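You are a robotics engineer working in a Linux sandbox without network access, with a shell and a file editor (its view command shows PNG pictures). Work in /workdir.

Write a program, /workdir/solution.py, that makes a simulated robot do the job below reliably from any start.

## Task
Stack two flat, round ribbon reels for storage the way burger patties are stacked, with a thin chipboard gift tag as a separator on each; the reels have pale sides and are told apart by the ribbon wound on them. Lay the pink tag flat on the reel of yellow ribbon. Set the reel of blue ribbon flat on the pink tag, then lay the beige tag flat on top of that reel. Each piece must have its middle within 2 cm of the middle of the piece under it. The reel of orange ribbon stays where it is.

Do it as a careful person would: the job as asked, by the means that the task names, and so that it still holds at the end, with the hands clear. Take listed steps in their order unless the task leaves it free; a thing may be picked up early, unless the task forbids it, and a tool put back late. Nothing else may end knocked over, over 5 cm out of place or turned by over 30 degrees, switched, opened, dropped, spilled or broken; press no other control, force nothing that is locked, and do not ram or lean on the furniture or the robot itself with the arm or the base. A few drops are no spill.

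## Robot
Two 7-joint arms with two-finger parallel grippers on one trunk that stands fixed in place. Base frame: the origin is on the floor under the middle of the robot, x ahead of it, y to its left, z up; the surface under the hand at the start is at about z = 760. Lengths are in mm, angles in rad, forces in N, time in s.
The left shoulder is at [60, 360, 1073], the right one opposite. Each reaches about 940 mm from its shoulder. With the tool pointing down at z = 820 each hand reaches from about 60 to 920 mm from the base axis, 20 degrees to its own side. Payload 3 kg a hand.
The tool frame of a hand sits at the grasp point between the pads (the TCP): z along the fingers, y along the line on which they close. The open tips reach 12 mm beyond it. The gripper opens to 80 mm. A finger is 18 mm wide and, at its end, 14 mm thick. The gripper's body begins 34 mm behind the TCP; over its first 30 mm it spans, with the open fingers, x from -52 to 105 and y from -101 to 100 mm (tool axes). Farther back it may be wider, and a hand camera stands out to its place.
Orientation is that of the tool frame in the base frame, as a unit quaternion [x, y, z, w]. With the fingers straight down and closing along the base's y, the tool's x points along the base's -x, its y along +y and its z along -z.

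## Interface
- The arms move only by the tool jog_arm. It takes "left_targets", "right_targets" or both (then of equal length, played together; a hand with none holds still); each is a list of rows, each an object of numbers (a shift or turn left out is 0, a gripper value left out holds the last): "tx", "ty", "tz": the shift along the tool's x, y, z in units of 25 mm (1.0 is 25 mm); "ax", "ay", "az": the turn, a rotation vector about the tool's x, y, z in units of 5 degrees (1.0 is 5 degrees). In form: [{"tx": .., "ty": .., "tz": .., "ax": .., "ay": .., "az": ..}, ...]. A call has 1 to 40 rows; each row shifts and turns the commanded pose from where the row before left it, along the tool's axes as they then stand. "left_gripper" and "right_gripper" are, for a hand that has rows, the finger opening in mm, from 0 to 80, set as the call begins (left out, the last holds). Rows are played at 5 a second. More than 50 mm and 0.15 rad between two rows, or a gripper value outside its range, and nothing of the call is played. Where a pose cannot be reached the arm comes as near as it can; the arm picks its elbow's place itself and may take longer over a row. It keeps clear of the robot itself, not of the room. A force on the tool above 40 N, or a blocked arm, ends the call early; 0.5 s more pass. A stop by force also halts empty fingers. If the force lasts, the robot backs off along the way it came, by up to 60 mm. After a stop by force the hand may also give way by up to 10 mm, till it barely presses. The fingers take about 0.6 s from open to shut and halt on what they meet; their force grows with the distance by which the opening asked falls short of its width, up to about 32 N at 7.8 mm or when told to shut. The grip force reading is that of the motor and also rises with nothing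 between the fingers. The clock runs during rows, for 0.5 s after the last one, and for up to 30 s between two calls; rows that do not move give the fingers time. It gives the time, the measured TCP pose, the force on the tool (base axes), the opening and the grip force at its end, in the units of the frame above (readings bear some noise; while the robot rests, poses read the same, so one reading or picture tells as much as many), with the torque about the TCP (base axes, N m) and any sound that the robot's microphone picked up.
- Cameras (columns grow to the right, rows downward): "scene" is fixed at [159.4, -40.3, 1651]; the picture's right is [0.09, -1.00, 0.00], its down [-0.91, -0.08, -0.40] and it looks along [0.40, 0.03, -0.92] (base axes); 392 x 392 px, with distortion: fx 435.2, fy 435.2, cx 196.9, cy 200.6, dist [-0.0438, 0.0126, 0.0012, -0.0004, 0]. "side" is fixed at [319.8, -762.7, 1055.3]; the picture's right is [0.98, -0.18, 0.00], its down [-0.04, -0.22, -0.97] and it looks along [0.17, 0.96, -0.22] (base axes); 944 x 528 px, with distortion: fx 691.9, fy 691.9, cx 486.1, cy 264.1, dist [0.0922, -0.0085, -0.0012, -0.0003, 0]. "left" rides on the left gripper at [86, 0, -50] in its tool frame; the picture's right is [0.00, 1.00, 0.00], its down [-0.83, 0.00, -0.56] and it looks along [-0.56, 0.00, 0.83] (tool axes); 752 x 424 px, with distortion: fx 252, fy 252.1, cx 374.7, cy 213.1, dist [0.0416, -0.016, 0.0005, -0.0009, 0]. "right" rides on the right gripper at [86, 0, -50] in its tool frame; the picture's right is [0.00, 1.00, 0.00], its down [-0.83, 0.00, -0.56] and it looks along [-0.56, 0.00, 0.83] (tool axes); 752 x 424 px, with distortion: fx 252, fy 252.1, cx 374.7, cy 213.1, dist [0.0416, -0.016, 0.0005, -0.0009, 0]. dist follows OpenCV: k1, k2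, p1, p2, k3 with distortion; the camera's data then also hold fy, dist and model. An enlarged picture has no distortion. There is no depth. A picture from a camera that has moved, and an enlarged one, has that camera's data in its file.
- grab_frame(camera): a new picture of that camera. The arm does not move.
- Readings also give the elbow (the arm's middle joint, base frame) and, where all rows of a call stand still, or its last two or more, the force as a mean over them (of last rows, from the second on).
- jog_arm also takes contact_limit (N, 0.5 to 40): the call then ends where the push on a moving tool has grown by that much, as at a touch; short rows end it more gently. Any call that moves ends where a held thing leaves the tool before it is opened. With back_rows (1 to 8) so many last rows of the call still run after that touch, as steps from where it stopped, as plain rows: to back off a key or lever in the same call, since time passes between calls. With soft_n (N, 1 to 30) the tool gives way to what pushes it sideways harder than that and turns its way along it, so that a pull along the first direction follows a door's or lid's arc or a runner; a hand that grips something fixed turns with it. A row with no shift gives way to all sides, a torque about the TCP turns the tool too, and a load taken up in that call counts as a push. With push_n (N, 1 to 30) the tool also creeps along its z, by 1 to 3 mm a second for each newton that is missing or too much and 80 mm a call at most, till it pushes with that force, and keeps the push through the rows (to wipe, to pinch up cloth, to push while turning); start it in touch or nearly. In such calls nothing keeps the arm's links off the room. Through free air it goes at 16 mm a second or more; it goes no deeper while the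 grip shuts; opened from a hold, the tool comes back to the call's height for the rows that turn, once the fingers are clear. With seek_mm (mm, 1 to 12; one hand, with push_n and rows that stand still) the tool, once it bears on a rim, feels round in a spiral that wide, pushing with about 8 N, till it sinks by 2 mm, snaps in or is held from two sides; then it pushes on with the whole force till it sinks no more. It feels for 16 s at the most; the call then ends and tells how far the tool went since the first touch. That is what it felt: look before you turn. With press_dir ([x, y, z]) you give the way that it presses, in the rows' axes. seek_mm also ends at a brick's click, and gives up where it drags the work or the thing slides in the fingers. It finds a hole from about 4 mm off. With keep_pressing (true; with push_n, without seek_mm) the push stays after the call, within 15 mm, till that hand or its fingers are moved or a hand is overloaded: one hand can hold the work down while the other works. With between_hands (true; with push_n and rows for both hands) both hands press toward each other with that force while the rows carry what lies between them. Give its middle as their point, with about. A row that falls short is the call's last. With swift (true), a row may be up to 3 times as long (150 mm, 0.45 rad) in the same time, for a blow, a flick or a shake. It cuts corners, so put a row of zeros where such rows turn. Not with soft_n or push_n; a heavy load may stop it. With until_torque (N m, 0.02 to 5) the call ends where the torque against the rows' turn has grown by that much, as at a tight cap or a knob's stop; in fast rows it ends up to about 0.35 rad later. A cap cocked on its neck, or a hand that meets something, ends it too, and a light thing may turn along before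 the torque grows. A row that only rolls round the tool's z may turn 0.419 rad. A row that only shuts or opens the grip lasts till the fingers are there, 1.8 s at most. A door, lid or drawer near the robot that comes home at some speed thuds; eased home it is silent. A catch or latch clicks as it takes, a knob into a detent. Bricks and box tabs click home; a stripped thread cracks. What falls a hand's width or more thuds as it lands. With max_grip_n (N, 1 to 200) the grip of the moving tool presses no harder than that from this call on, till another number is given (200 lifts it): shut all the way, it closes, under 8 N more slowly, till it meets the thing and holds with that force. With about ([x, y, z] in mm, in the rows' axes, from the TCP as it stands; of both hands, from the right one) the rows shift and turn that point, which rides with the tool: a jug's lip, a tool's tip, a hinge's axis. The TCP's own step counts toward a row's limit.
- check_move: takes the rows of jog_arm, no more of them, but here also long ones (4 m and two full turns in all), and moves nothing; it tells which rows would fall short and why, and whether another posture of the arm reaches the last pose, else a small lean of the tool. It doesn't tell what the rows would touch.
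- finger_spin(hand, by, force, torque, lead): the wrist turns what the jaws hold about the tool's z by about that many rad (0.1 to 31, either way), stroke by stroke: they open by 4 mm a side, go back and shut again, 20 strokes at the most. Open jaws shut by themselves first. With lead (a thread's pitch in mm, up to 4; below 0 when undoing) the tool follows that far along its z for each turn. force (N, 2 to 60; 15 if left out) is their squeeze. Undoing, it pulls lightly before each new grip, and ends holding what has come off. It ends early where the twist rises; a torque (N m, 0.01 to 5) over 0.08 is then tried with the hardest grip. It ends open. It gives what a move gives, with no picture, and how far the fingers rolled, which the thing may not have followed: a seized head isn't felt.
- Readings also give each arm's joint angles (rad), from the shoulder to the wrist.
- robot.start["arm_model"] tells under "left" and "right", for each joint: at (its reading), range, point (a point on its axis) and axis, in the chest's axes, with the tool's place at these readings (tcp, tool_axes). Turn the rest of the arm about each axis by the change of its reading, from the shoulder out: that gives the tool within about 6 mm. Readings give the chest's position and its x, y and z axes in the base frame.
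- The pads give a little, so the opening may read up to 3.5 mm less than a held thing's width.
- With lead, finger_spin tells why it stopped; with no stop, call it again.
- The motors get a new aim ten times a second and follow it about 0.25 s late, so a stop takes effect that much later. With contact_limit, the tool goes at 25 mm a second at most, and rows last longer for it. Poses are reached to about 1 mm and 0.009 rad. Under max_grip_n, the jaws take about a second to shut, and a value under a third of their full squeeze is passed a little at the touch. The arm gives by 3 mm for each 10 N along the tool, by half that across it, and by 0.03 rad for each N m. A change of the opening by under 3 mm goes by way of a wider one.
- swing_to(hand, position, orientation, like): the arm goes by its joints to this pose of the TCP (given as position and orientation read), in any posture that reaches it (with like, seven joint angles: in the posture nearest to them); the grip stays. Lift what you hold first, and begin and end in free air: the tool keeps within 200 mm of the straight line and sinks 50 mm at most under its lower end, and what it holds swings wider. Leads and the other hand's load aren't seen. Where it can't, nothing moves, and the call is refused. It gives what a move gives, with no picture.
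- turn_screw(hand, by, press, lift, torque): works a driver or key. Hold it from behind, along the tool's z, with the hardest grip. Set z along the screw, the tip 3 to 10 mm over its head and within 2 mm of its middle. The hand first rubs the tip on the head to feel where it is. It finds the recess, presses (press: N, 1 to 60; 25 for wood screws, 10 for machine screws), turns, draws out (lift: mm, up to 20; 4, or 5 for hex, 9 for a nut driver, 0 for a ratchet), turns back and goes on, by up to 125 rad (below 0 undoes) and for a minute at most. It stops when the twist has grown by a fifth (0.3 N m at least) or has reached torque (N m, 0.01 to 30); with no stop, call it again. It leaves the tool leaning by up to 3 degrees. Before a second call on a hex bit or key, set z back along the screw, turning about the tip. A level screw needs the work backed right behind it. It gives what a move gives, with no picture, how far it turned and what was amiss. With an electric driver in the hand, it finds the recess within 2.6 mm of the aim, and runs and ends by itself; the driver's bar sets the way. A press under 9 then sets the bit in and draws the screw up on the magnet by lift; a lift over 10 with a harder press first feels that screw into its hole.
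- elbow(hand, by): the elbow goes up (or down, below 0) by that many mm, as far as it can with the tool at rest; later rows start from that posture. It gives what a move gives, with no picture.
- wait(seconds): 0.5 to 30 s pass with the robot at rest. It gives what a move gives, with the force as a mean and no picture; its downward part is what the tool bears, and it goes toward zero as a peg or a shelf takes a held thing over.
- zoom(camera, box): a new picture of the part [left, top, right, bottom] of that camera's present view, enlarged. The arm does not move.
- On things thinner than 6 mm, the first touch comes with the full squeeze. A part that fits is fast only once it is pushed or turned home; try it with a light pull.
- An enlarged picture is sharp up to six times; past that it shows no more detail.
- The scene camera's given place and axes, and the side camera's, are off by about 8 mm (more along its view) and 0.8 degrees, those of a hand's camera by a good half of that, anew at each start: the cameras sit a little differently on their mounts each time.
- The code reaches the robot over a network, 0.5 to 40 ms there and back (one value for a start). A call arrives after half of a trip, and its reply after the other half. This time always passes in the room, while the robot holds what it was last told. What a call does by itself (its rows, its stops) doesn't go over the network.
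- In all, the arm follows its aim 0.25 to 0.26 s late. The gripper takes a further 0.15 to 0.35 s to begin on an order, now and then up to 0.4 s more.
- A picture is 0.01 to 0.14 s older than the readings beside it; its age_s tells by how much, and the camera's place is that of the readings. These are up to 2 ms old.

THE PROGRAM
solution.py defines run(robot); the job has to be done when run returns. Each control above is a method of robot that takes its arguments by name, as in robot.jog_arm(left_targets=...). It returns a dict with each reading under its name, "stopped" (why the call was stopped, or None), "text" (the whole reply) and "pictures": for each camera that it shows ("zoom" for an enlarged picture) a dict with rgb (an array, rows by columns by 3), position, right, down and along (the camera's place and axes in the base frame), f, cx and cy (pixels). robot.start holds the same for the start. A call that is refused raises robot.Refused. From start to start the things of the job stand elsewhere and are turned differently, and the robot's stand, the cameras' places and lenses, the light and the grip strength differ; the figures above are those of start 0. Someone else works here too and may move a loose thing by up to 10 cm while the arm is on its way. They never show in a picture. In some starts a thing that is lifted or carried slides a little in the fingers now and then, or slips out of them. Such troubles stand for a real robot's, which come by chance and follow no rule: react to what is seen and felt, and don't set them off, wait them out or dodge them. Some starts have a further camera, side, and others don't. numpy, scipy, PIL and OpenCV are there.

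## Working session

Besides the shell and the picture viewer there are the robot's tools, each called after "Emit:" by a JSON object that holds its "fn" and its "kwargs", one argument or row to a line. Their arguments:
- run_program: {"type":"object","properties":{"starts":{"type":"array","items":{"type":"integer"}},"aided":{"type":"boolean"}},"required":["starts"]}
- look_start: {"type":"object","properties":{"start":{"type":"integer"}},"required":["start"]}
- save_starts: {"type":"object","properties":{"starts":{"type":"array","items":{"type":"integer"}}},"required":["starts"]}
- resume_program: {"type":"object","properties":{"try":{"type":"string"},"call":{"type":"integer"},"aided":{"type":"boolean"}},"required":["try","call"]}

Start 0 reads:
t: 0.0
left_position: [579.2, 280.6, 967.5]
left_orientation: [0.0, 1.0, 0.0, 0.0]
left_contact_force: [0.7, -0.2, -0.2]
left_torque: [0.02, -0.01, 0.02]
left_width: 79.9
left_finger_force: 0.1
left_joint angles: [0.086, 0.07, 0.066, 2.271, -0.007, 0.801, 0.155]
left_elbow: [162.8, 344.4, 1380.2]
right_position: [639.7, -171.8, 983.3]
right_orientation: [0.0, 1.0, 0.0, 0.0]
right_contact_force: [0.3, -0.2, -0.9]
right_torque: [0.0, -0.04, 0.0]
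right_width: 80.1
right_finger_force: 0.0
right_joint angles: [0.246, 0.276, 0.073, 1.941, -0.024, 0.927, 0.332]
right_elbow: [219.8, -314.8, 1352.0]
chest position: [0.1, -0.1, 1073.0]
chest axes: [[1.0, -0.0002, 0.0], [0.0002, 1.0, 0.0], [0.0, 0.0, 1.0]]
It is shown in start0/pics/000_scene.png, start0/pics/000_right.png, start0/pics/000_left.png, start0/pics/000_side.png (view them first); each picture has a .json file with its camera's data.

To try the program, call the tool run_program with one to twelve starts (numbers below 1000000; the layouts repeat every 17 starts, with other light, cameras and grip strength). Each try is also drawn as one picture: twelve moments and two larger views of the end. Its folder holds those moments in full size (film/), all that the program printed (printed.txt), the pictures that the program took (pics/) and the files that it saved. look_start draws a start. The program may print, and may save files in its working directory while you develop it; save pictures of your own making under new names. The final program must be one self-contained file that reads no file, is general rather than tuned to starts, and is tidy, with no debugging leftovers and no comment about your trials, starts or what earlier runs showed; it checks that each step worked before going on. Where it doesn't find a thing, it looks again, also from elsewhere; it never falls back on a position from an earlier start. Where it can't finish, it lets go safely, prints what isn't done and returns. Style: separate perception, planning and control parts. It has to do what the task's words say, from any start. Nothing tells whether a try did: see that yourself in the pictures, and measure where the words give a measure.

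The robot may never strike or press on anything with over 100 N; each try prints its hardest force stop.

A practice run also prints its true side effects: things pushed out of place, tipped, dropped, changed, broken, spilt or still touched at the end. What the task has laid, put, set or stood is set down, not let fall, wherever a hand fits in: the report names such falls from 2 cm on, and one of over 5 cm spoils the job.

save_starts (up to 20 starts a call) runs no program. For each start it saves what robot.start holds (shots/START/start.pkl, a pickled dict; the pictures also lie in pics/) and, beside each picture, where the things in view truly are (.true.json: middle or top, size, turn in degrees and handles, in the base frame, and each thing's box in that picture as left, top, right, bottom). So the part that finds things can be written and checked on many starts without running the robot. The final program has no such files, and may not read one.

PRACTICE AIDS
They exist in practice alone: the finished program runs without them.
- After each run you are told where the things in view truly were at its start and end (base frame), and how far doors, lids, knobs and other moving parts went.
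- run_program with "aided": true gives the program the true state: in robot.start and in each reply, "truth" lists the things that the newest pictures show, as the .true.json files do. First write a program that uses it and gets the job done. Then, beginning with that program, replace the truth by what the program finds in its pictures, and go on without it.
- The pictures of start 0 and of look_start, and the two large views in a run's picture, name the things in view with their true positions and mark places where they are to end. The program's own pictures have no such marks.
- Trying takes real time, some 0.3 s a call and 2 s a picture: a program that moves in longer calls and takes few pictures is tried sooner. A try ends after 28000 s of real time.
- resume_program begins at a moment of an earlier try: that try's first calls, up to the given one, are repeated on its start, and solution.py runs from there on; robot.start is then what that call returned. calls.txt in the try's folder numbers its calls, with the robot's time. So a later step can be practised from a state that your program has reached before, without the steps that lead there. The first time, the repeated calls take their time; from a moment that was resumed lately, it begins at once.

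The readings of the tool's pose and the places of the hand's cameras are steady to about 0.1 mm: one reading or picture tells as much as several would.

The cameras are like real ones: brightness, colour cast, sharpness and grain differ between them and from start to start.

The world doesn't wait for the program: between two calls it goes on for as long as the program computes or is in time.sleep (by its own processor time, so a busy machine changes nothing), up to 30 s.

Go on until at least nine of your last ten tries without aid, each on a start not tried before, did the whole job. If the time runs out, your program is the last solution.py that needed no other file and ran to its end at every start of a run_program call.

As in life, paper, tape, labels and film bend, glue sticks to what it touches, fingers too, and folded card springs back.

```bash
cd /workdir; ls -laR . | head -50; cat start0/pics/*.json; nproc; python3 -c "import cv2, numpy, scipy; print(cv2.__version__, numpy.__version__, scipy.__version__)"; python3 --version
```

```text
.:
total 16
drwxr-xr-x  4 agent agent 4096 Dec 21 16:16 .
drwxr-xr-x 22 root  root  4096 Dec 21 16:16 ..
drwxr-xr-x  2 agent agent 4096 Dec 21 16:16 pics
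drwxr-xr-x  3 agent agent 4096 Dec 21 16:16 start0

./pics:
total 8
drwxr-xr-x 2 agent agent 4096 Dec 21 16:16 .
drwxr-xr-x 4 agent agent 4096 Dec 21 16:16 ..

./start0:
total 12
drwxr-xr-x 3 agent agent 4096 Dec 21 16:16 .
drwxr-xr-x 4 agent agent 4096 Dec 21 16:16 ..
drwxr-xr-x 2 agent agent 4096 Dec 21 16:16 pics

./start0/pics:
total 1664
drwxr-xr-x 2 agent agent   4096 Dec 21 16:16 .
drwxr-xr-x 3 agent agent   4096 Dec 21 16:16 ..
-rw-r--r-- 1 agent agent    269 Jan  1  1970 000_left.json
-rw-r--r-- 1 agent agent 393670 Jan  1  1970 000_left.png
-rw-r--r-- 1 agent agent    271 Jan  1  1970 000_right.json
-rw-r--r-- 1 agent agent 406331 Jan  1  1970 000_right.png
-rw-r--r-- 1 agent agent    274 Jan  1  1970 000_scene.json
-rw-r--r-- 1 agent agent 225022 Jan  1  1970 000_scene.png
-rw-r--r-- 1 agent agent    276 Jan  1  1970 000_side.json
-rw-r--r-- 1 agent agent 643981 Jan  1  1970 000_side.png
{"position": [493.5, 281.4, 1017.2], "right": [0.0027, 1.0, 0.0007], "down": [0.827, -0.0026, 0.5622], "along": [0.5622, -0.001, -0.827], "f": 252.0, "cx": 374.7, "cy": 213.1, "fy": 252.1, "dist": [0.0416, -0.016, 0.0005, -0.0009, 0], "model": "radial", "age_s": 0.041}{"position": [553.0, -170.7, 1033.4], "right": [0.0029, 1.0, 0.0007], "down": [0.827, -0.0028, 0.5623], "along": [0.5623, -0.0011, -0.827], "f": 252.0, "cx": 374.7, "cy": 213.1, "fy": 252.1, "dist": [0.0416, -0.016, 0.0005, -0.0009, 0], "model": "radial", "age_s": 0.041}{"position": [159.4, -40.3, 1651.0], "right": [0.0862, -0.9963, 0.0], "down": [-0.9136, -0.0791, -0.3988], "along": [0.3973, 0.0344, -0.917], "f": 435.2, "cx": 196.9, "cy": 200.6, "fy": 435.2, "dist": [-0.0438, 0.0126, 0.0012, -0.0004, 0], "model": "radial", "age_s": 0.042}{"position": [319.8, -762.7, 1055.3], "right": [0.9841, -0.1778, 0.0], "down":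 [-0.0395, -0.2187, -0.975], "along": [0.1733, 0.9594, -0.2223], "f": 691.9, "cx": 486.1, "cy": 264.1, "fy": 691.9, "dist": [0.0922, -0.0085, -0.0012, -0.0003, 0], "model": "radial", "age_s": 0.077}2
4.12.0 2.3.5 1.16.1
Python 3.13.15
```

View /workdir/start0/pics/000_scene.png

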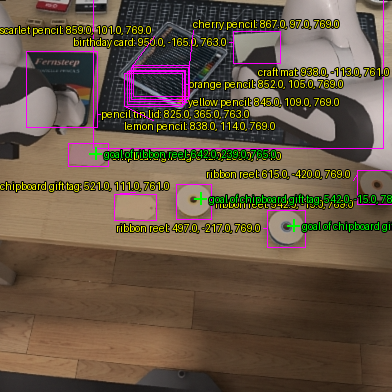

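View /workdir/start0/pics/000_right.png

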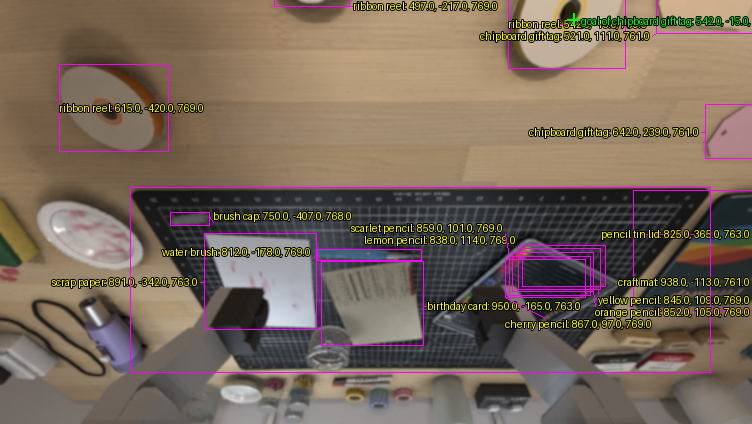

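View /workdir/start0/pics/000_left.png

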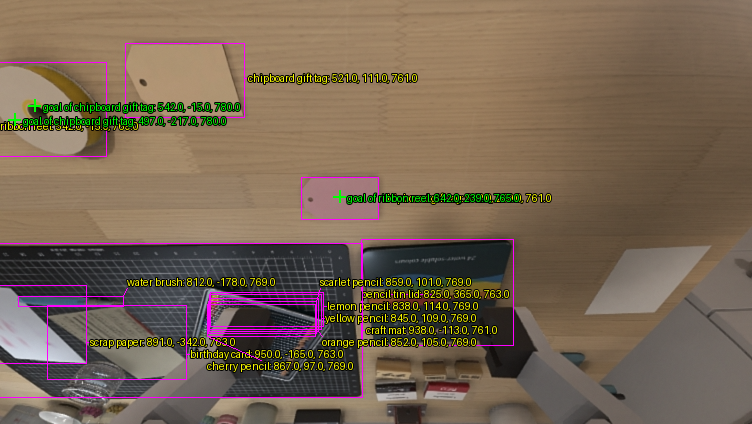

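View /workdir/start0/pics/000_side.png

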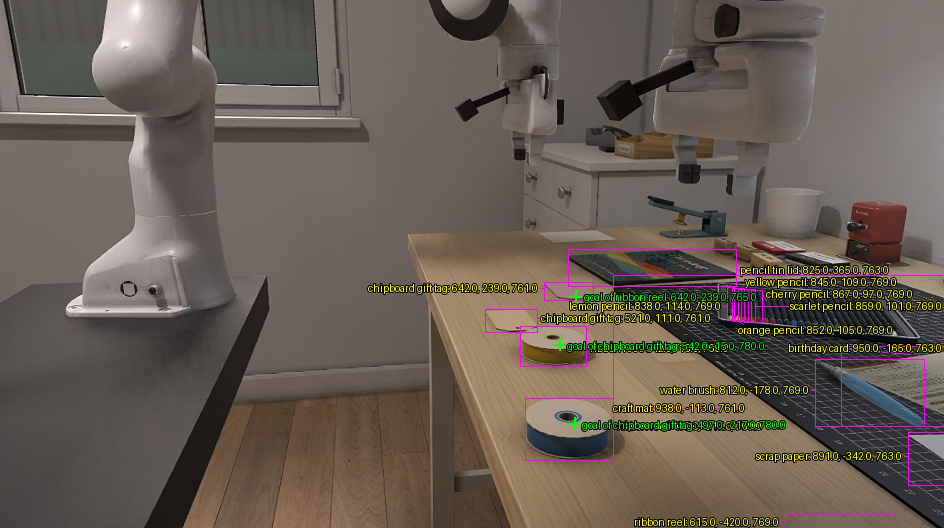

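Emit:
{"fn": "save_starts", "kwargs": {
  "starts": [0,1,2,3,4,5,6,7,8,9,10,11,12,13,14,15,16]
}}

```text
shots/0: start.pkl, pics/000_scene.true.json, pics/000_right.true.json, pics/000_left.true.json, pics/000_side.true.json
shots/1: start.pkl, pics/000_scene.true.json, pics/000_right.true.json, pics/000_left.true.json, pics/000_side.true.json
shots/2: start.pkl, pics/000_scene.true.json, pics/000_right.true.json, pics/000_left.true.json, pics/000_side.true.json
shots/3: start.pkl, pics/000_scene.true.json, pics/000_right.true.json, pics/000_left.true.json, pics/000_side.true.json
shots/4: start.pkl, pics/000_scene.true.json, pics/000_right.true.json, pics/000_left.true.json, pics/000_side.true.json
shots/5: start.pkl, pics/000_scene.true.json, pics/000_right.true.json, pics/000_left.true.json, pics/000_side.true.json
shots/6: start.pkl, pics/000_scene.true.json, pics/000_right.true.json, pics/000_left.true.json, pics/000_side.true.json
shots/7: start.pkl, pics/000_scene.true.json, pics/000_right.true.json, pics/000_left.true.json, pics/000_side.true.json
shots/8: start.pkl, pics/000_scene.true.json, pics/000_right.true.json, pics/000_left.true.json, pics/000_side.true.json
shots/9: start.pkl, pics/000_scene.true.json, pics/000_right.true.json, pics/000_left.true.json, pics/000_side.true.json
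shots/10: start.pkl, pics/000_scene.true.json, pics/000_right.true.json, pics/000_left.true.json, pics/000_side.true.json
shots/11: start.pkl, pics/000_scene.true.json, pics/000_right.true.json, pics/000_left.true.json, pics/000_side.true.json
shots/12: start.pkl, pics/000_scene.true.json, pics/000_right.true.json, pics/000_left.true.json, pics/000_side.true.json
shots/13: start.pkl, pics/000_scene.true.json, pics/000_right.true.json, pics/000_left.true.json, pics/000_side.true.json
shots/14: start.pkl, pics/000_scene.true.json, pics/000_right.true.json, pics/000_left.true.json, pics/000_side.true.json
shots/15: start.pkl, pics/000_scene.true.json, pics/000_right.true.json, pics/000_left.true.json, pics/000_side.true.json
shots/16: start.pkl, pics/000_scene.true.json, pics/000_right.true.json, pics/000_left.true.json, pics/000_side.true.json
```

```bash
cd /workdir; ls shots/0 shots/0/pics; cat shots/0/pics/000_scene.true.json; echo; python3 -c "
import pickle
d=pickle.load(open('shots/0/start.pkl','rb'))
for k,v in d.items():
    if k=='pictures':
        for c,p in v.items(): print(c,{a:(b if a!='rgb' else b.shape) for a,b in p.items()})
    else: print(k,repr(v))
"
```

```text
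shots/0:
pics
start.pkl

shots/0/pics:
000_left.json
000_left.png
000_left.true.json
000_right.json
000_right.png
000_right.true.json
000_scene.json
000_scene.png
000_scene.true.json
000_side.json
000_side.png
000_side.true.json
{"time_s": 0.0, "things": [{"name": "chipboard gift tag", "centre": [642.0, 239.0, 761.0], "size": [88.0, 56.0, 2.0], "yaw": -90.0, "tilt": 0, "foot_top_z": [759.0, 762.0], "box": [68, 143, 108, 166]}, {"name": "ribbon reel", "centre": [542.0, -15.0, 769.0], "size": [76.0, 76.0, 20.0], "yaw": 50.0, "tilt": 0, "foot_top_z": [759.0, 779.0], "box": [176, 184, 211, 219]}, {"name": "ribbon reel", "centre": [497.0, -217.0, 769.0], "size": [76.0, 76.0, 20.0], "yaw": 46.0, "tilt": 0, "foot_top_z": [759.0, 779.0], "box": [267, 210, 305, 247]}, {"name": "chipboard gift tag", "centre": [521.0, 111.0, 761.0], "size": [88.0, 56.0, 2.0], "yaw": -90.0, "tilt": 0, "foot_top_z": [759.0, 762.0], "box": [114, 194, 156, 220]}, {"name": "water brush", "centre": [812.0, -178.0, 769.0], "size": [12.0, 16.0, 155.0], "yaw": -89.0, "tilt": 90, "foot_top_z": [762.0, 775.0]}, {"name": "ribbon reel", "centre": [615.0, -420.0, 769.0], "size": [76.0, 76.0, 20.0], "yaw": -90.0, "tilt": 0, "foot_top_z": [759.0, 779.0], "box": [357, 170, 394, 204]}, {"name": "pencil tin lid", "centre": [825.0, 365.0, 763.0], "size": [198.0, 227.0, 7.0], "yaw": -86.0, "tilt": 0, "foot_top_z": [759.0, 767.0], "box": [26, 51, 97, 127]}, {"name": "brush cap", "centre": [750.0, -407.0, 768.0], "size": [16.0, 13.0, 45.0], "yaw": 10.0, "tilt": 91, "foot_top_z": [758.0, 778.0]}, {"name": "lemon pencil", "centre": [838.0, 114.0, 769.0], "size": [174.0, 8.0, 8.0], "yaw": -119.0, "tilt": 0, "foot_top_z": [765.0, 772.0], "box": [124, 73, 182, 106]}, {"name": "yellow pencil", "centre": [845.0, 109.0, 769.0],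 "size": [173.0, 8.0, 8.0], "yaw": -119.0, "tilt": 0, "foot_top_z": [765.0, 772.0], "box": [127, 71, 184, 104]}, {"name": "scrap paper", "centre": [891.0, -342.0, 763.0], "corners": [[1005.0, -282.0, 763.0], [790.0, -263.0, 763.0], [777.0, -402.0, 763.0], [992.0, -421.0, 763.0]], "top_z": 763.0}, {"name": "craft mat", "centre": [938.0, -113.0, 761.0], "size": [711.0, 457.0, 3.0], "yaw": -90.0, "tilt": 0, "foot_top_z": [759.0, 762.0], "box": [93, -1, 383, 148]}, {"name": "birthday card", "centre": [950.0, -165.0, 763.0], "corners": [[1069.0, -214.0, 763.0], [1043.0, -77.0, 763.0], [831.0, -117.0, 763.0], [857.0, -254.0, 763.0]], "top_z": 763.0, "box": [233, 31, 280, 63]}, {"name": "orange pencil", "centre": [852.0, 105.0, 769.0], "size": [172.0, 8.0, 8.0], "yaw": -119.0, "tilt": 0, "foot_top_z": [765.0, 772.0], "box": [129, 70, 185, 101]}, {"name": "scarlet pencil", "centre": [859.0, 101.0, 769.0], "size": [171.0, 8.0, 8.0], "yaw": -119.0, "tilt": 0, "foot_top_z": [765.0, 772.0], "box": [131, 67, 188, 99]}, {"name": "cherry pencil", "centre": [867.0, 97.0, 769.0], "size": [172.0, 8.0, 8.0], "yaw": -119.0, "tilt": 0, "foot_top_z": [765.0, 772.0], "box": [133, 65, 189, 96]}]}
stopped None
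text 't: 0.0\nleft_position: [579.2, 280.6, 967.5]\nleft_orientation: [0.0, 1.0, 0.0, 0.0]\nleft_contact_force: [0.7, -0.2, -0.2]\nleft_torque: [0.02, -0.01, 0.02]\nleft_width: 79.9\nleft_finger_force: 0.1\nleft_joint angles: [0.086, 0.07, 0.066, 2.271, -0.007, 0.801, 0.155]\nleft_elbow: [162.8, 344.4, 1380.2]\nright_position: [639.7, -171.8, 983.3]\nright_orientation: [0.0, 1.0, 0.0, 0.0]\nright_contact_force: [0.3, -0.2, -0.9]\nright_torque: [0.0, -0.04, 0.0]\nright_width: 80.1\nright_finger_force: 0.0\nright_joint angles: [0.246, 0.276, 0.073, 1.941, -0.024, 0.927, 0.332]\nright_elbow: [219.8, -314.8, 1352.0]\nchest position: [0.1, -0.1, 1073.0]\nchest axes: [[1.0, -0.0002, 0.0], [0.0002, 1.0, 0.0], [0.0, 0.0, 1.0]]'
t 0.0
left_position [579.2, 280.6, 967.5]
left_orientation [0.0, 1.0, 0.0, 0.0]
left_contact_force [0.7, -0.2, -0.2]
left_torque [0.02, -0.01, 0.02]
left_width 79.9
left_finger_force 0.1
left_joint angles [0.086, 0.07, 0.066, 2.271, -0.007, 0.801, 0.155]
left_elbow [162.8, 344.4, 1380.2]
right_position [639.7, -171.8, 983.3]
right_orientation [0.0, 1.0, 0.0, 0.0]
right_contact_force [0.3, -0.2, -0.9]
right_torque [0.0, -0.04, 0.0]
right_width 80.1
right_finger_force 0.0
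right_joint angles [0.246, 0.276, 0.073, 1.941, -0.024, 0.927, 0.332]
right_elbow [219.8, -314.8, 1352.0]
chest position [0.1, -0.1, 1073.0]
chest axes [[1.0, -0.0002, 0.0], [0.0002, 1.0, 0.0], [0.0, 0.0, 1.0]]
scene {'position': array([ 159.4,  -40.3, 1651. ]), 'right': array([ 0.0862, -0.9963,  0.    ]), 'down': array([-0.9136, -0.0791, -0.3988]), 'along': array([ 0.3973,  0.0344, -0.917 ]), 'f': 435.2, 'cx': 196.9, 'cy': 200.6, 'fy': 435.2, 'dist': array([-0.0438,  0.0126,  0.0012, -0.0004,  0.    ]), 'model': 'radial', 'age_s': 0.042, 'rgb': (392, 392, 3)}
right {'position': array([ 553. , -170.7, 1033.4]), 'right': array([2.9e-03, 1.0e+00, 7.0e-04]), 'down': array([ 0.827 , -0.0028,  0.5623]), 'along': array([ 0.5623, -0.0011, -0.827 ]), 'f': 252.0, 'cx': 374.7, 'cy': 213.1, 'fy': 252.1, 'dist': array([ 0.0416, -0.016 ,  0.0005, -0.0009,  0.    ]), 'model': 'radial', 'age_s': 0.041, 'rgb': (424, 752, 3)}
left {'position': array([ 493.5,  281.4, 1017.2]), 'right': array([2.7e-03, 1.0e+00, 7.0e-04]), 'down': array([ 0.827 , -0.0026,  0.5622]), 'along': array([ 0.5622, -0.001 , -0.827 ]), 'f': 252.0, 'cx': 374.7, 'cy': 213.1, 'fy': 252.1, 'dist': array([ 0.0416, -0.016 ,  0.0005, -0.0009,  0.    ]), 'model': 'radial', 'age_s': 0.041, 'rgb': (424, 752, 3)}
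side {'position': array([ 319.8, -762.7, 1055.3]), 'right': array([ 0.9841, -0.1778,  0.    ]), 'down': array([-0.0395, -0.2187, -0.975 ]), 'along': array([ 0.1733,  0.9594, -0.2223]), 'f': 691.9, 'cx': 486.1, 'cy': 264.1, 'fy': 691.9, 'dist': array([ 0.0922, -0.0085, -0.0012, -0.0003,  0.    ]), 'model': 'radial', 'age_s': 0.077, 'rgb': (528, 944, 3)}
arm_model {'left': {'at': [0.08587, 0.06946, 0.06615, 2.27085, -0.00646, 0.80146, 0.15603], 'range': [[-2.86234, 2.86234], [-1.72788, 1.72788], [-2.86234, 2.86234], [0.10472, 3.03687], [-2.86234, 2.86234], [-0.57596, 3.12414], [-3.64774, 2.07694]], 'point': [[60.0, 360.0, 0.0], [60.0, 360.0, 0.0], [81.9, 358.1, 315.2], [163.2, 345.6, 309.5], [492.5, 294.3, 101.6], [492.5, 294.3, 101.6], [579.4, 280.6, -5.4]], 'axis': [[0.0, 0.0, -1.0], [0.0857, 0.9963, 0.0], [-0.0692, 0.006, -0.9976], [0.1512, 0.9885, -0.0046], [-0.7096, 0.1118, 0.6957], [0.1556, 0.9878, 0.0], [0.0001, 0.0, 1.0]], 'slides': [False, False, False, False, False, False, False], 'tcp': [579.4, 280.6, -105.4], 'tool_axes': [[-1.0, 0.0002, 0.0001], [0.0002, 1.0, 0.0], [-0.0001, 0.0, -1.0]]}, 'right': {'at': [0.24539, 0.27506, 0.07313, 1.94063, -0.02478, 0.92694, 0.33091], 'range': [[-2.86234, 2.86234], [-1.72788, 1.72788], [-2.86234, 2.86234], [0.10472, 3.03687], [-2.86234, 2.86234], [-0.57596, 3.12414], [-3.64774, 2.07694]], 'point': [[60.0, -360.0, 0.0], [60.0, -360.0, 0.0], [143.2, -339.1, 304.1], [218.6, -314.1, 281.8], [556.5, -200.2, 117.2], [556.5, -200.2, 117.2], [639.8, -171.6, 10.2]], 'axis': [[0.0, 0.0, 1.0], [-0.243, 0.97, 0.0], [0.2634, 0.066, 0.9624], [-0.3105, 0.9504, 0.0198], [0.7564, 0.2597, -0.6003], [-0.3247, 0.9458, 0.0], [-0.0001, 0.0, -1.0]], 'slides': [False, False, False, False, False, False, False], 'tcp': [639.8, -171.6, -89.8], 'tool_axes':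 [[-1.0, 0.0002, 0.0001], [0.0002, 1.0, 0.0], [-0.0001, 0.0, -1.0]]}}
```

```bash
cd /workdir; cat > tools_list.py <<'E'
import pickle,json,glob,os,sys
import numpy as np
for s in map(int,sys.argv[1:]):
    d=pickle.load(open(f'shots/{s}/start.pkl','rb'))
    th={}
    for f in glob.glob(f'shots/{s}/pics/*.true.json'):
        for t in json.load(open(f))['things']:
            th[(t['name'],tuple(t['centre']))]=t
    print('---',s,d['left_position'],d['right_position'],d['chest position'],d['left_orientation'],d['right_orientation'],list(d['pictures']), d['pictures']['scene']['position'],d['pictures']['scene']['f'],d['pictures']['scene']['rgb'].shape,d['pictures']['left']['f'],d['pictures']['left']['rgb'].shape)
    for k,t in sorted(th.items()):
        if 'reel' in k[0] or 'tag' in k[0]: print('  ',t['name'],t['centre'],t.get('size'),t.get('yaw'),t.get('foot_top_z'))
    print('   other:',[(k[0],int(k[1][0]),int(k[1][1])) for k in th if not('reel' in k[0] or 'tag' in k[0] or 'pencil' in k[0] and 'tin' not in k[0])])
E
python3 tools_list.py $(seq 0 16)
python3 -c "
from PIL import Image
W=Image.new('RGB',(392*5,392*4))
for s in range(17):
    W.paste(Image.open(f'shots/{s}/pics/000_scene.png').resize((392,392)),((s%5)*392,(s//5)*392))
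W.save('m_scene.png')
"
```

```text
--- 0 [579.2, 280.6, 967.5] [639.7, -171.8, 983.3] [0.1, -0.1, 1073.0] [0.0, 1.0, 0.0, 0.0] [0.0, 1.0, 0.0, 0.0] ['scene', 'right', 'left', 'side'] [ 159.4  -40.3 1651. ] 435.2 (392, 392, 3) 252.0 (424, 752, 3)
   chipboard gift tag [521.0, 111.0, 761.0] [88.0, 56.0, 2.0] -90.0 [759.0, 762.0]
   chipboard gift tag [642.0, 239.0, 761.0] [88.0, 56.0, 2.0] -90.0 [759.0, 762.0]
   ribbon reel [497.0, -217.0, 769.0] [76.0, 76.0, 20.0] 46.0 [759.0, 779.0]
   ribbon reel [542.0, -15.0, 769.0] [76.0, 76.0, 20.0] 50.0 [759.0, 779.0]
   ribbon reel [615.0, -420.0, 769.0] [76.0, 76.0, 20.0] -90.0 [759.0, 779.0]
   other: [('water brush', 812, -178), ('pencil tin lid', 825, 365), ('brush cap', 750, -407), ('scrap paper', 891, -342), ('craft mat', 938, -113), ('birthday card', 950, -165)]
--- 1 [544.0, 370.4, 1055.9] [578.5, -108.5, 1039.4] [0.1, -0.1, 1073.1] [0.0, 1.0, 0.0, 0.0] [0.0, 1.0, 0.0, 0.0] ['scene', 'right', 'left', 'side'] [ 347.8  504.4 2087.9] 505.6 (392, 392, 3) 252.0 (424, 752, 3)
   chipboard gift tag [603.0, 131.0, 761.0] [88.0, 56.0, 2.0] -90.0 [759.0, 762.0]
   chipboard gift tag [668.0, 498.0, 761.0] [88.0, 56.0, 2.0] -90.0 [759.0, 762.0]
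   ribbon reel [559.0, -171.0, 769.0] [76.0, 76.0, 20.0] 162.0 [759.0, 779.0]
   ribbon reel [562.0, 21.0, 769.0] [76.0, 76.0, 20.0] -84.0 [759.0, 779.0]
   ribbon reel [665.0, -320.0, 769.0] [76.0, 76.0, 20.0] -90.0 [759.0, 779.0]
   other: [('water brush', 862, -77), ('brush cap', 800, -307)]
--- 2 [549.6, 293.6, 1017.6] [548.2, -108.5, 1054.9] [-0.0, 0.0, 1073.2] [0.0, 1.0, 0.0, 0.0] [0.0, 1.0, 0.0, 0.0] ['scene', 'right', 'left', 'side'] [ 886.7   82.7 2050.3] 505.6 (392, 392, 3) 252.0 (424, 752, 3)
   chipboard gift tag [561.0, 323.0, 761.0] [88.0, 56.0, 2.0] -90.0 [759.0, 762.0]
   chipboard gift tag [637.0, 227.0, 761.0] [88.0, 56.0, 2.0] -90.0 [759.0, 762.0]
   ribbon reel [518.0, -122.0, 769.0] [76.0, 76.0, 20.0] -21.0 [759.0, 779.0]
   ribbon reel [665.0, -370.0, 769.0] [76.0, 76.0, 20.0] -90.0 [759.0, 779.0]
   ribbon reel [690.0, -188.0, 769.0] [76.0, 76.0, 20.0] -108.0 [759.0, 779.0]
   other: [('water brush', 862, -128), ('pencil tin lid', 875, 415)]
--- 3 [515.0, 413.4, 1056.4] [671.6, -166.4, 988.4] [0.1, -0.1, 1072.9] [0.0, 1.0, 0.0, 0.0] [0.0, 1.0, 0.0, 0.0] ['scene', 'right', 'left', 'side'] [ 444.7  194.9 1745. ] 457.5 (392, 392, 3) 252.0 (424, 752, 3)
   chipboard gift tag [510.0, 203.0, 761.0] [88.0, 56.0, 2.0] -90.0 [759.0, 762.0]
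   chipboard gift tag [538.0, 346.0, 761.0] [88.0, 56.0, 2.0] -90.0 [759.0, 762.0]
   ribbon reel [632.0, 19.0, 769.0] [76.0, 76.0, 20.0] -23.0 [759.0, 779.0]
   ribbon reel [647.0, -128.0, 769.0] [76.0, 76.0, 20.0] -154.0 [759.0, 779.0]
   ribbon reel [665.0, -320.0, 769.0] [76.0, 76.0, 20.0] -90.0 [759.0, 779.0]
   other: [('brush cap', 800, -307), ('water brush', 862, -78), ('scrap paper', 941, -242), ('mixing saucer', 825, -440), ('birthday card', 1000, -65), ('craft mat', 988, -13)]
--- 4 [629.0, 263.8, 1046.1] [527.2, -143.0, 1044.7] [-0.0, 0.0, 1073.0] [0.0, 1.0, 0.0, 0.0] [0.0, 1.0, 0.0, 0.0] ['scene', 'right', 'left', 'side'] [ 694.5 -129.5 1624.1] 426.5 (392, 392, 3) 252.0 (424, 752, 3)
   chipboard gift tag [581.0, 38.0, 761.0] [88.0, 56.0, 2.0] -90.0 [759.0, 762.0]
   chipboard gift tag [619.0, 184.0, 761.0] [88.0, 56.0, 2.0] -90.0 [759.0, 762.0]
   ribbon reel [619.0, -170.0, 769.0] [76.0, 76.0, 20.0] 4.0 [759.0, 779.0]
   ribbon reel [699.0, 101.0, 769.0] [76.0, 76.0, 20.0] 70.0 [759.0, 779.0]
   ribbon reel [715.0, -320.0, 769.0] [76.0, 76.0, 20.0] -90.0 [759.0, 779.0]
   other: []
--- 5 [648.3, 210.3, 971.6] [516.8, -176.1, 1025.7] [-0.0, -0.2, 1073.1] [0.0, 1.0, 0.0, 0.0] [0.0, 1.0, 0.0, 0.0] ['scene', 'right', 'left', 'side'] [ 821.2  -29.1 1661.1] 437.3 (392, 392, 3) 252.0 (424, 752, 3)
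   chipboard gift tag [539.0, 157.0, 761.0] [88.0, 56.0, 2.0] -90.0 [759.0, 762.0]
   chipboard gift tag [670.0, 57.0, 761.0] [88.0, 56.0, 2.0] -90.0 [759.0, 762.0]
   ribbon reel [559.0, -109.0, 769.0] [76.0, 76.0, 20.0] -6.0 [759.0, 779.0]
   ribbon reel [665.0, -370.0, 769.0] [76.0, 76.0, 20.0] -90.0 [759.0, 779.0]
   ribbon reel [680.0, -257.0, 769.0] [76.0, 76.0, 20.0] -159.0 [759.0, 779.0]
   other: [('pencil tin lid', 875, 415)]
--- 6 [661.9, 207.0, 994.1] [530.9, -224.1, 976.8] [-0.0, -0.1, 1072.9] [0.0, 1.0, 0.0, 0.0] [0.0, 1.0, 0.0, 0.0] ['scene', 'right', 'left', 'side'] [ 845.   385.7 1992. ] 505.6 (392, 392, 3) 252.0 (424, 752, 3)
   chipboard gift tag [704.0, -41.0, 761.0] [88.0, 56.0, 2.0] -90.0 [759.0, 762.0]
   chipboard gift tag [705.0, 314.0, 761.0] [88.0, 56.0, 2.0] -90.0 [759.0, 762.0]
   ribbon reel [598.0, -226.0, 769.0] [76.0, 76.0, 20.0] -68.0 [759.0, 779.0]
   ribbon reel [609.0, -49.0, 769.0] [76.0, 76.0, 20.0] -71.0 [759.0, 779.0]
   ribbon reel [665.0, -420.0, 769.0] [76.0, 76.0, 20.0] -90.0 [759.0, 779.0]
   other: [('pencil tin lid', 875, 365), ('brush cap', 800, -407)]
--- 7 [538.8, 183.9, 1032.7] [559.5, -273.4, 1034.1] [-0.0, -0.1, 1073.1] [0.0, 1.0, 0.0, 0.0] [0.0, 1.0, 0.0, 0.0] ['scene', 'right', 'left', 'side'] [ 440.2 -429.8 2018.3] 505.6 (392, 392, 3) 252.0 (424, 752, 3)
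   chipboard gift tag [612.0, 82.0, 761.0] [88.0, 56.0, 2.0] -90.0 [759.0, 762.0]
   chipboard gift tag [672.0, 191.0, 761.0] [88.0, 56.0, 2.0] -90.0 [759.0, 762.0]
   ribbon reel [530.0, -310.0, 769.0] [76.0, 76.0, 20.0] 36.0 [759.0, 779.0]
   ribbon reel [641.0, -43.0, 769.0] [76.0, 76.0, 20.0] 110.0 [759.0, 779.0]
   ribbon reel [665.0, -370.0, 769.0] [76.0, 76.0, 20.0] -90.0 [759.0, 779.0]
   other: [('brush cap', 800, -357), ('water brush', 862, -128), ('mixing saucer', 825, -490)]
--- 8 [527.6, 358.1, 1006.2] [564.6, -55.9, 960.4] [0.1, 0.1, 1073.0] [0.0, 1.0, 0.0, 0.0] [0.0, 1.0, 0.0, 0.0] ['scene', 'right', 'left', 'side'] [ -69.3 1001.7 1519.1] 505.6 (392, 392, 3) 252.0 (424, 752, 3)
   chipboard gift tag [459.0, 393.0, 761.0] [88.0, 56.0, 2.0] -90.0 [759.0, 762.0]
   chipboard gift tag [527.0, 316.0, 761.0] [88.0, 56.0, 2.0] -90.0 [759.0, 762.0]
   ribbon reel [537.0, -34.0, 769.0] [76.0, 76.0, 20.0] 117.0 [759.0, 779.0]
   ribbon reel [591.0, -202.0, 769.0] [76.0, 76.0, 20.0] 5.0 [759.0, 779.0]
   ribbon reel [615.0, -370.0, 769.0] [76.0, 76.0, 20.0] -90.0 [759.0, 779.0]
   other: [('water brush', 812, -127), ('pencil tin lid', 825, 415), ('brush cap', 750, -357)]
--- 9 [522.1, 233.1, 956.7] [609.3, -198.5, 1014.6] [0.1, 0.0, 1073.1] [0.0, 1.0, 0.0, 0.0] [0.0, 1.0, 0.0, 0.0] ['scene', 'right', 'left', 'side'] [ 655.   330.6 1751. ] 331.1 (392, 392, 3) 252.0 (424, 752, 3)
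   chipboard gift tag [514.0, 101.0, 761.0] [88.0, 56.0, 2.0] -90.0 [759.0, 762.0]
   chipboard gift tag [622.0, 408.0, 761.0] [88.0, 56.0, 2.0] -90.0 [759.0, 762.0]
   ribbon reel [526.0, -330.0, 769.0] [76.0, 76.0, 20.0] -130.0 [759.0, 779.0]
   ribbon reel [603.0, -86.0, 769.0] [76.0, 76.0, 20.0] -29.0 [759.0, 779.0]
   ribbon reel [665.0, -370.0, 769.0] [76.0, 76.0, 20.0] -90.0 [759.0, 779.0]
   other: [('brush cap', 800, -357), ('water brush', 862, -128), ('scrap paper', 941, -292), ('mixing saucer', 825, -490), ('pencil tin lid', 875, 415)]
--- 10 [513.8, 168.2, 965.7] [512.1, -304.9, 979.8] [0.2, -0.1, 1072.9] [0.0, 1.0, 0.0, 0.0] [0.0, 1.0, 0.0, 0.0] ['scene', 'right', 'left', 'side'] [ 716.5 -255.6 1640.5] 385.4 (392, 392, 3) 252.0 (424, 752, 3)
   chipboard gift tag [511.0, -9.0, 761.0] [88.0, 56.0, 2.0] -90.0 [759.0, 762.0]
   chipboard gift tag [632.0, 197.0, 761.0] [88.0, 56.0, 2.0] -90.0 [759.0, 762.0]
   ribbon reel [549.0, -178.0, 769.0] [76.0, 76.0, 20.0] -90.0 [759.0, 779.0]
   ribbon reel [657.0, -210.0, 769.0] [76.0, 76.0, 20.0] 131.0 [759.0, 779.0]
   ribbon reel [665.0, -370.0, 769.0] [76.0, 76.0, 20.0] -90.0 [759.0, 779.0]
   other: [('brush cap', 800, -357), ('mixing saucer', 825, -490), ('water brush', 862, -128)]
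--- 11 [473.0, 358.5, 1039.7] [581.0, -122.0, 993.3] [0.0, -0.0, 1073.0] [0.0, 1.0, 0.0, 0.0] [0.0, 1.0, 0.0, 0.0] ['scene', 'right', 'left', 'side'] [ 799.7  194.5 2061.5] 505.6 (392, 392, 3) 252.0 (424, 752, 3)
   chipboard gift tag [513.0, 245.0, 761.0] [88.0, 56.0, 2.0] -90.0 [759.0, 762.0]
   chipboard gift tag [517.0, 337.0, 761.0] [88.0, 56.0, 2.0] -90.0 [759.0, 762.0]
   ribbon reel [559.0, -43.0, 769.0] [76.0, 76.0, 20.0] -152.0 [759.0, 779.0]
   ribbon reel [608.0, -232.0, 769.0] [76.0, 76.0, 20.0] 143.0 [759.0, 779.0]
   ribbon reel [615.0, -420.0, 769.0] [76.0, 76.0, 20.0] -90.0 [759.0, 779.0]
   other: [('water brush', 812, -177), ('brush cap', 750, -407), ('craft mat', 939, -112)]
--- 12 [617.4, 181.9, 966.1] [485.3, -219.7, 985.3] [0.1, -0.1, 1073.0] [0.0, 1.0, 0.0, 0.0] [0.0, 1.0, 0.0, 0.0] ['scene', 'right', 'left', 'side'] [ 634.  -230.9 1700.8] 370.7 (392, 392, 3) 252.0 (424, 752, 3)
   chipboard gift tag [585.0, 177.0, 761.0] [88.0, 56.0, 2.0] -90.0 [759.0, 762.0]
   chipboard gift tag [698.0, -96.0, 761.0] [88.0, 56.0, 2.0] -90.0 [759.0, 762.0]
   ribbon reel [511.0, -7.0, 769.0] [76.0, 76.0, 20.0] -3.0 [759.0, 779.0]
   ribbon reel [665.0, -370.0, 769.0] [76.0, 76.0, 20.0] -90.0 [759.0, 779.0]
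   ribbon reel [706.0, -232.0, 769.0] [76.0, 76.0, 20.0] -159.0 [759.0, 779.0]
   other: []
--- 13 [616.7, 151.6, 982.0] [556.8, -330.8, 1006.7] [0.0, -0.2, 1073.1] [0.0, 1.0, 0.0, 0.0] [0.0, 1.0, 0.0, 0.0] ['scene', 'right', 'left', 'side'] [ 724.2  -20.8 1663.5] 505.6 (392, 392, 3) 252.0 (424, 752, 3)
   chipboard gift tag [616.0, 166.0, 761.0] [88.0, 56.0, 2.0] -90.0 [759.0, 762.0]
   chipboard gift tag [658.0, -2.0, 761.0] [88.0, 56.0, 2.0] -90.0 [759.0, 762.0]
   ribbon reel [572.0, -322.0, 769.0] [76.0, 76.0, 20.0] -77.0 [759.0, 779.0]
   ribbon reel [630.0, -190.0, 769.0] [76.0, 76.0, 20.0] -76.0 [759.0, 779.0]
   ribbon reel [665.0, -420.0, 769.0] [76.0, 76.0, 20.0] -90.0 [759.0, 779.0]
   other: [('brush cap', 800, -407), ('pencil tin lid', 875, 365)]
--- 14 [552.5, 343.3, 1011.1] [483.0, -200.1, 1035.4] [0.0, 0.2, 1073.1] [0.0, 1.0, 0.0, 0.0] [0.0, 1.0, 0.0, 0.0] ['scene', 'right', 'left', 'side'] [  90.6  371.8 2071.2] 498.1 (392, 392, 3) 252.0 (424, 752, 3)
   chipboard gift tag [548.0, 439.0, 761.0] [88.0, 56.0, 2.0] -90.0 [759.0, 762.0]
   chipboard gift tag [575.0, 133.0, 761.0] [88.0, 56.0, 2.0] -90.0 [759.0, 762.0]
   ribbon reel [465.0, -156.0, 769.0] [76.0, 76.0, 20.0] -162.0 [759.0, 779.0]
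   ribbon reel [491.0, -271.0, 769.0] [76.0, 76.0, 20.0] 87.0 [759.0, 779.0]
   ribbon reel [615.0, -370.0, 769.0] [76.0, 76.0, 20.0] -90.0 [759.0, 779.0]
   other: [('pencil tin lid', 825, 415), ('brush cap', 750, -357), ('water brush', 812, -128)]
--- 15 [530.1, 248.0, 1015.1] [502.1, -193.9, 1064.1] [0.0, 0.0, 1072.9] [0.0, 1.0, 0.0, 0.0] [0.0, 1.0, 0.0, 0.0] ['scene', 'right', 'left', 'side'] [ 510.4  138.7 1781.6] 335.9 (392, 392, 3) 252.0 (424, 752, 3)
   chipboard gift tag [459.0, 308.0, 761.0] [88.0, 56.0, 2.0] -90.0 [759.0, 762.0]
   chipboard gift tag [548.0, 126.0, 761.0] [88.0, 56.0, 2.0] -90.0 [759.0, 762.0]
   ribbon reel [485.0, -179.0, 769.0] [76.0, 76.0, 20.0] 14.0 [759.0, 779.0]
   ribbon reel [590.0, -307.0, 769.0] [76.0, 76.0, 20.0] -135.0 [759.0, 779.0]
   ribbon reel [615.0, -420.0, 769.0] [76.0, 76.0, 20.0] -90.0 [759.0, 779.0]
   other: [('pencil tin lid', 825, 365), ('water brush', 812, -178), ('brush cap', 750, -407)]
--- 16 [511.7, 154.2, 967.8] [464.6, -226.7, 981.2] [-0.1, 0.1, 1072.9] [0.0, 1.0, 0.0, 0.0] [0.0, 1.0, 0.0, 0.0] ['scene', 'right', 'left', 'side'] [ 632.7 -234.4 1666.9] 391.4 (392, 392, 3) 252.0 (424, 752, 3)
   chipboard gift tag [610.0, 3.0, 761.0] [88.0, 56.0, 2.0] -90.0 [759.0, 762.0]
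   chipboard gift tag [677.0, 199.0, 761.0] [88.0, 56.0, 2.0] -90.0 [759.0, 762.0]
   ribbon reel [506.0, -87.0, 769.0] [76.0, 76.0, 20.0] 20.0 [759.0, 779.0]
   ribbon reel [543.0, -240.0, 769.0] [76.0, 76.0, 20.0] -57.0 [759.0, 779.0]
   ribbon reel [615.0, -370.0, 769.0] [76.0, 76.0, 20.0] -90.0 [759.0, 779.0]
   other: [('brush cap', 750, -357), ('water brush', 812, -127)]
```

View /workdir/m_scene.png

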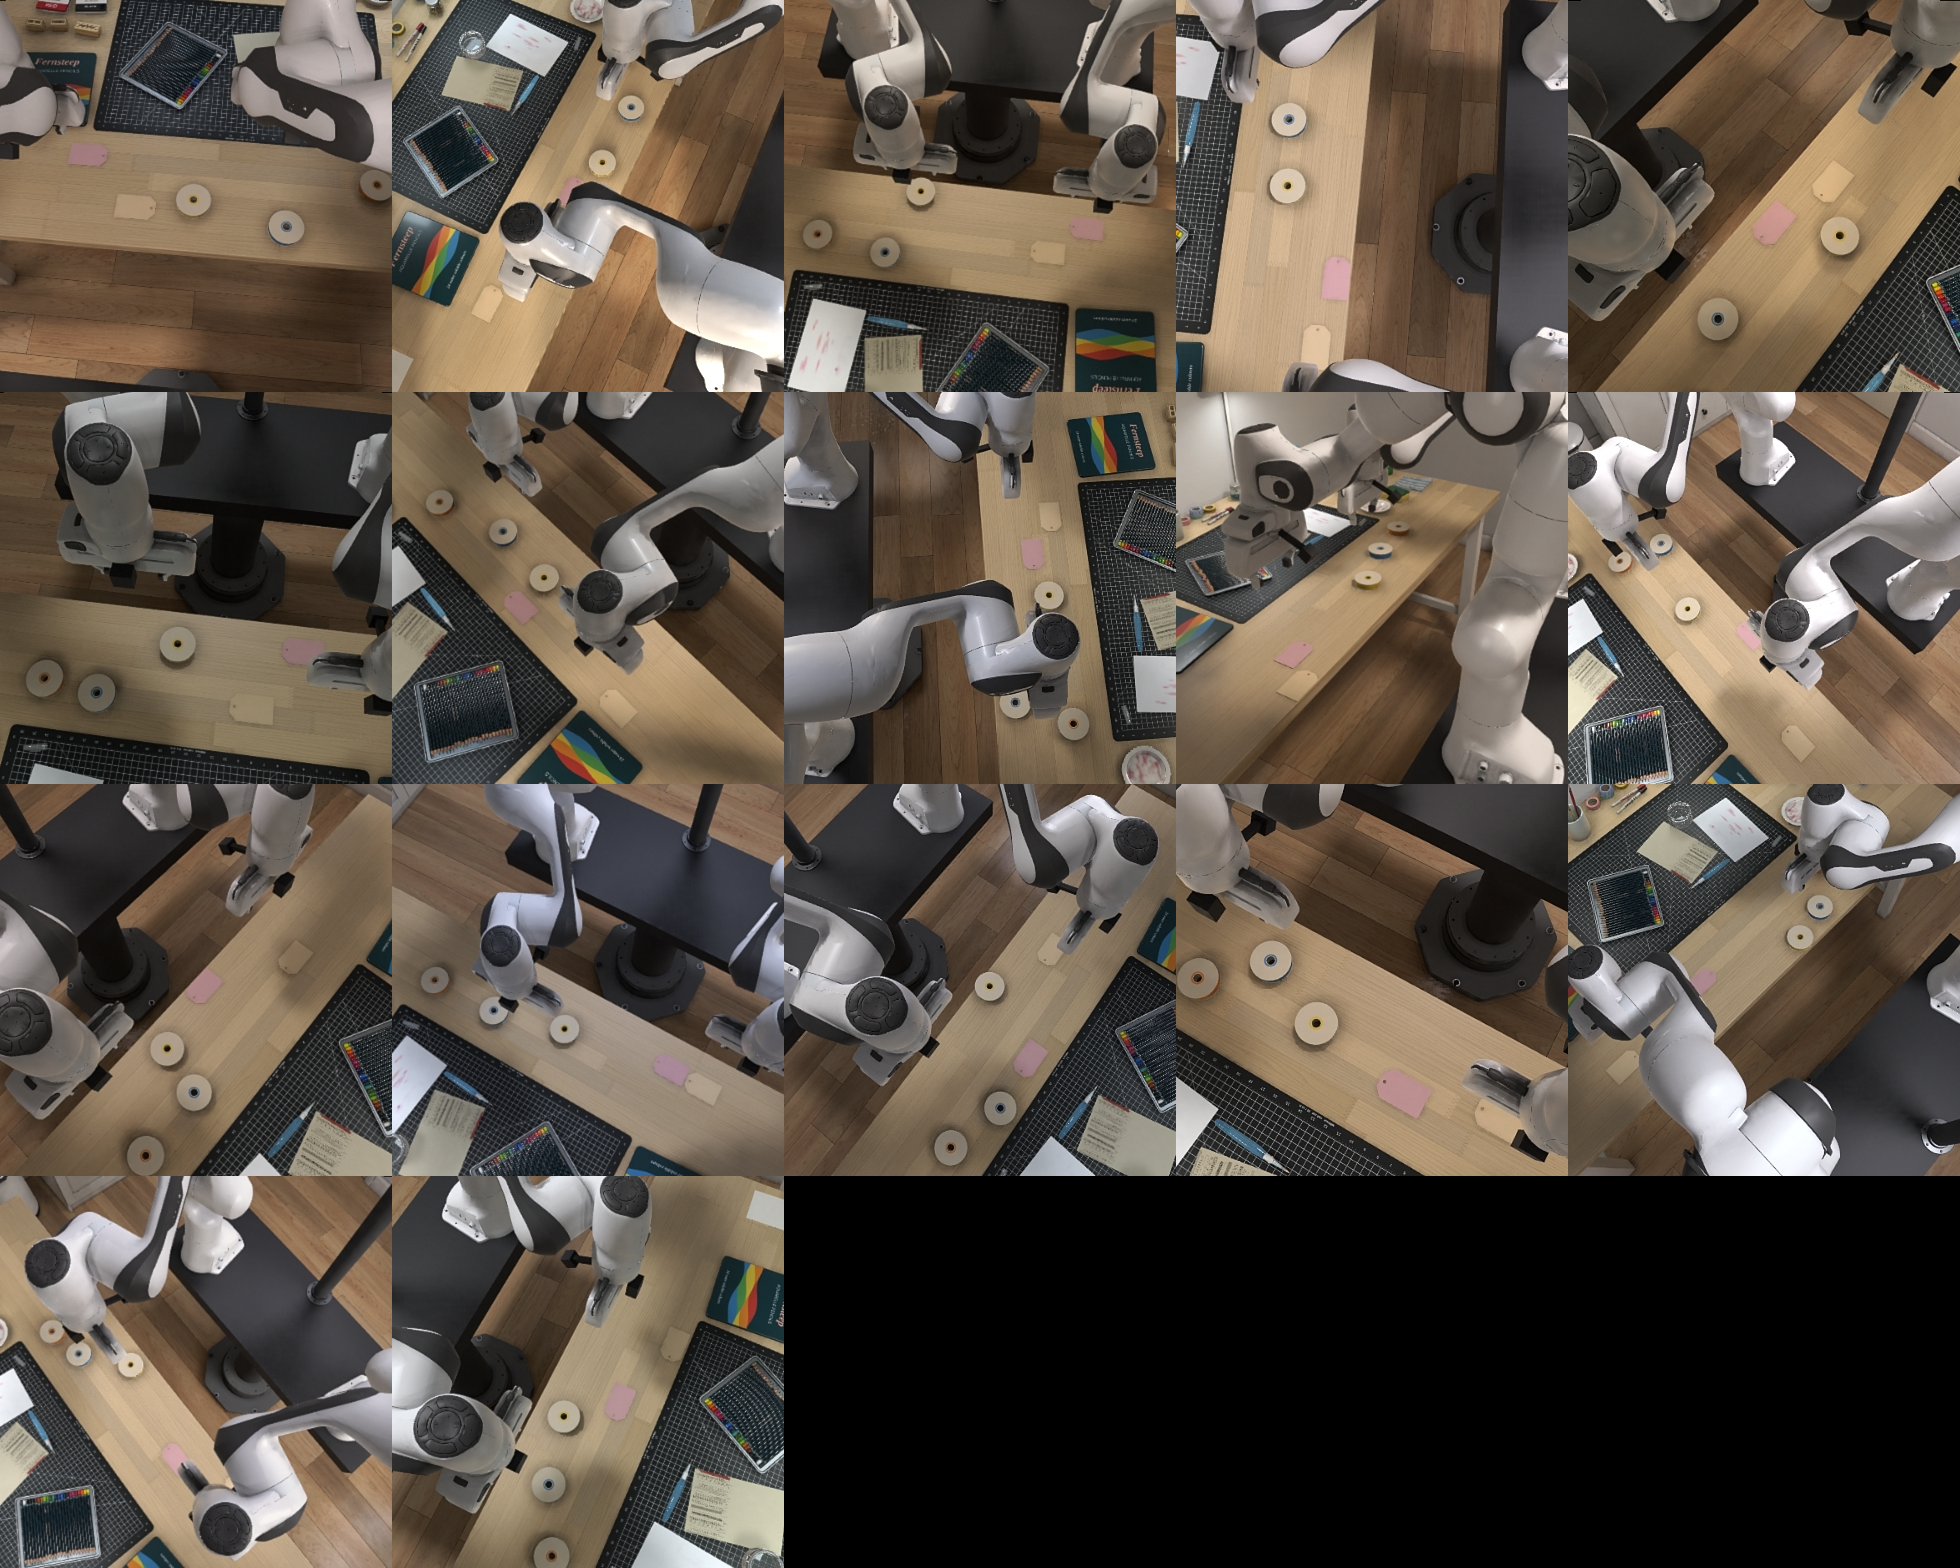

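```bash
cd /workdir; python3 -c "
from PIL import Image
for nm,rng in (('a',range(0,4)),('b',range(4,8))):
    W=Image.new('RGB',(752*2,424*4))
    for i,s in enumerate(rng):
        W.paste(Image.open(f'shots/{s}/pics/000_right.png'),(0,i*424))
        W.paste(Image.open(f'shots/{s}/pics/000_left.png'),(752,i*424))
    W.save(f'm_hand_{nm}.png')
"
```

```text
(no output)
```

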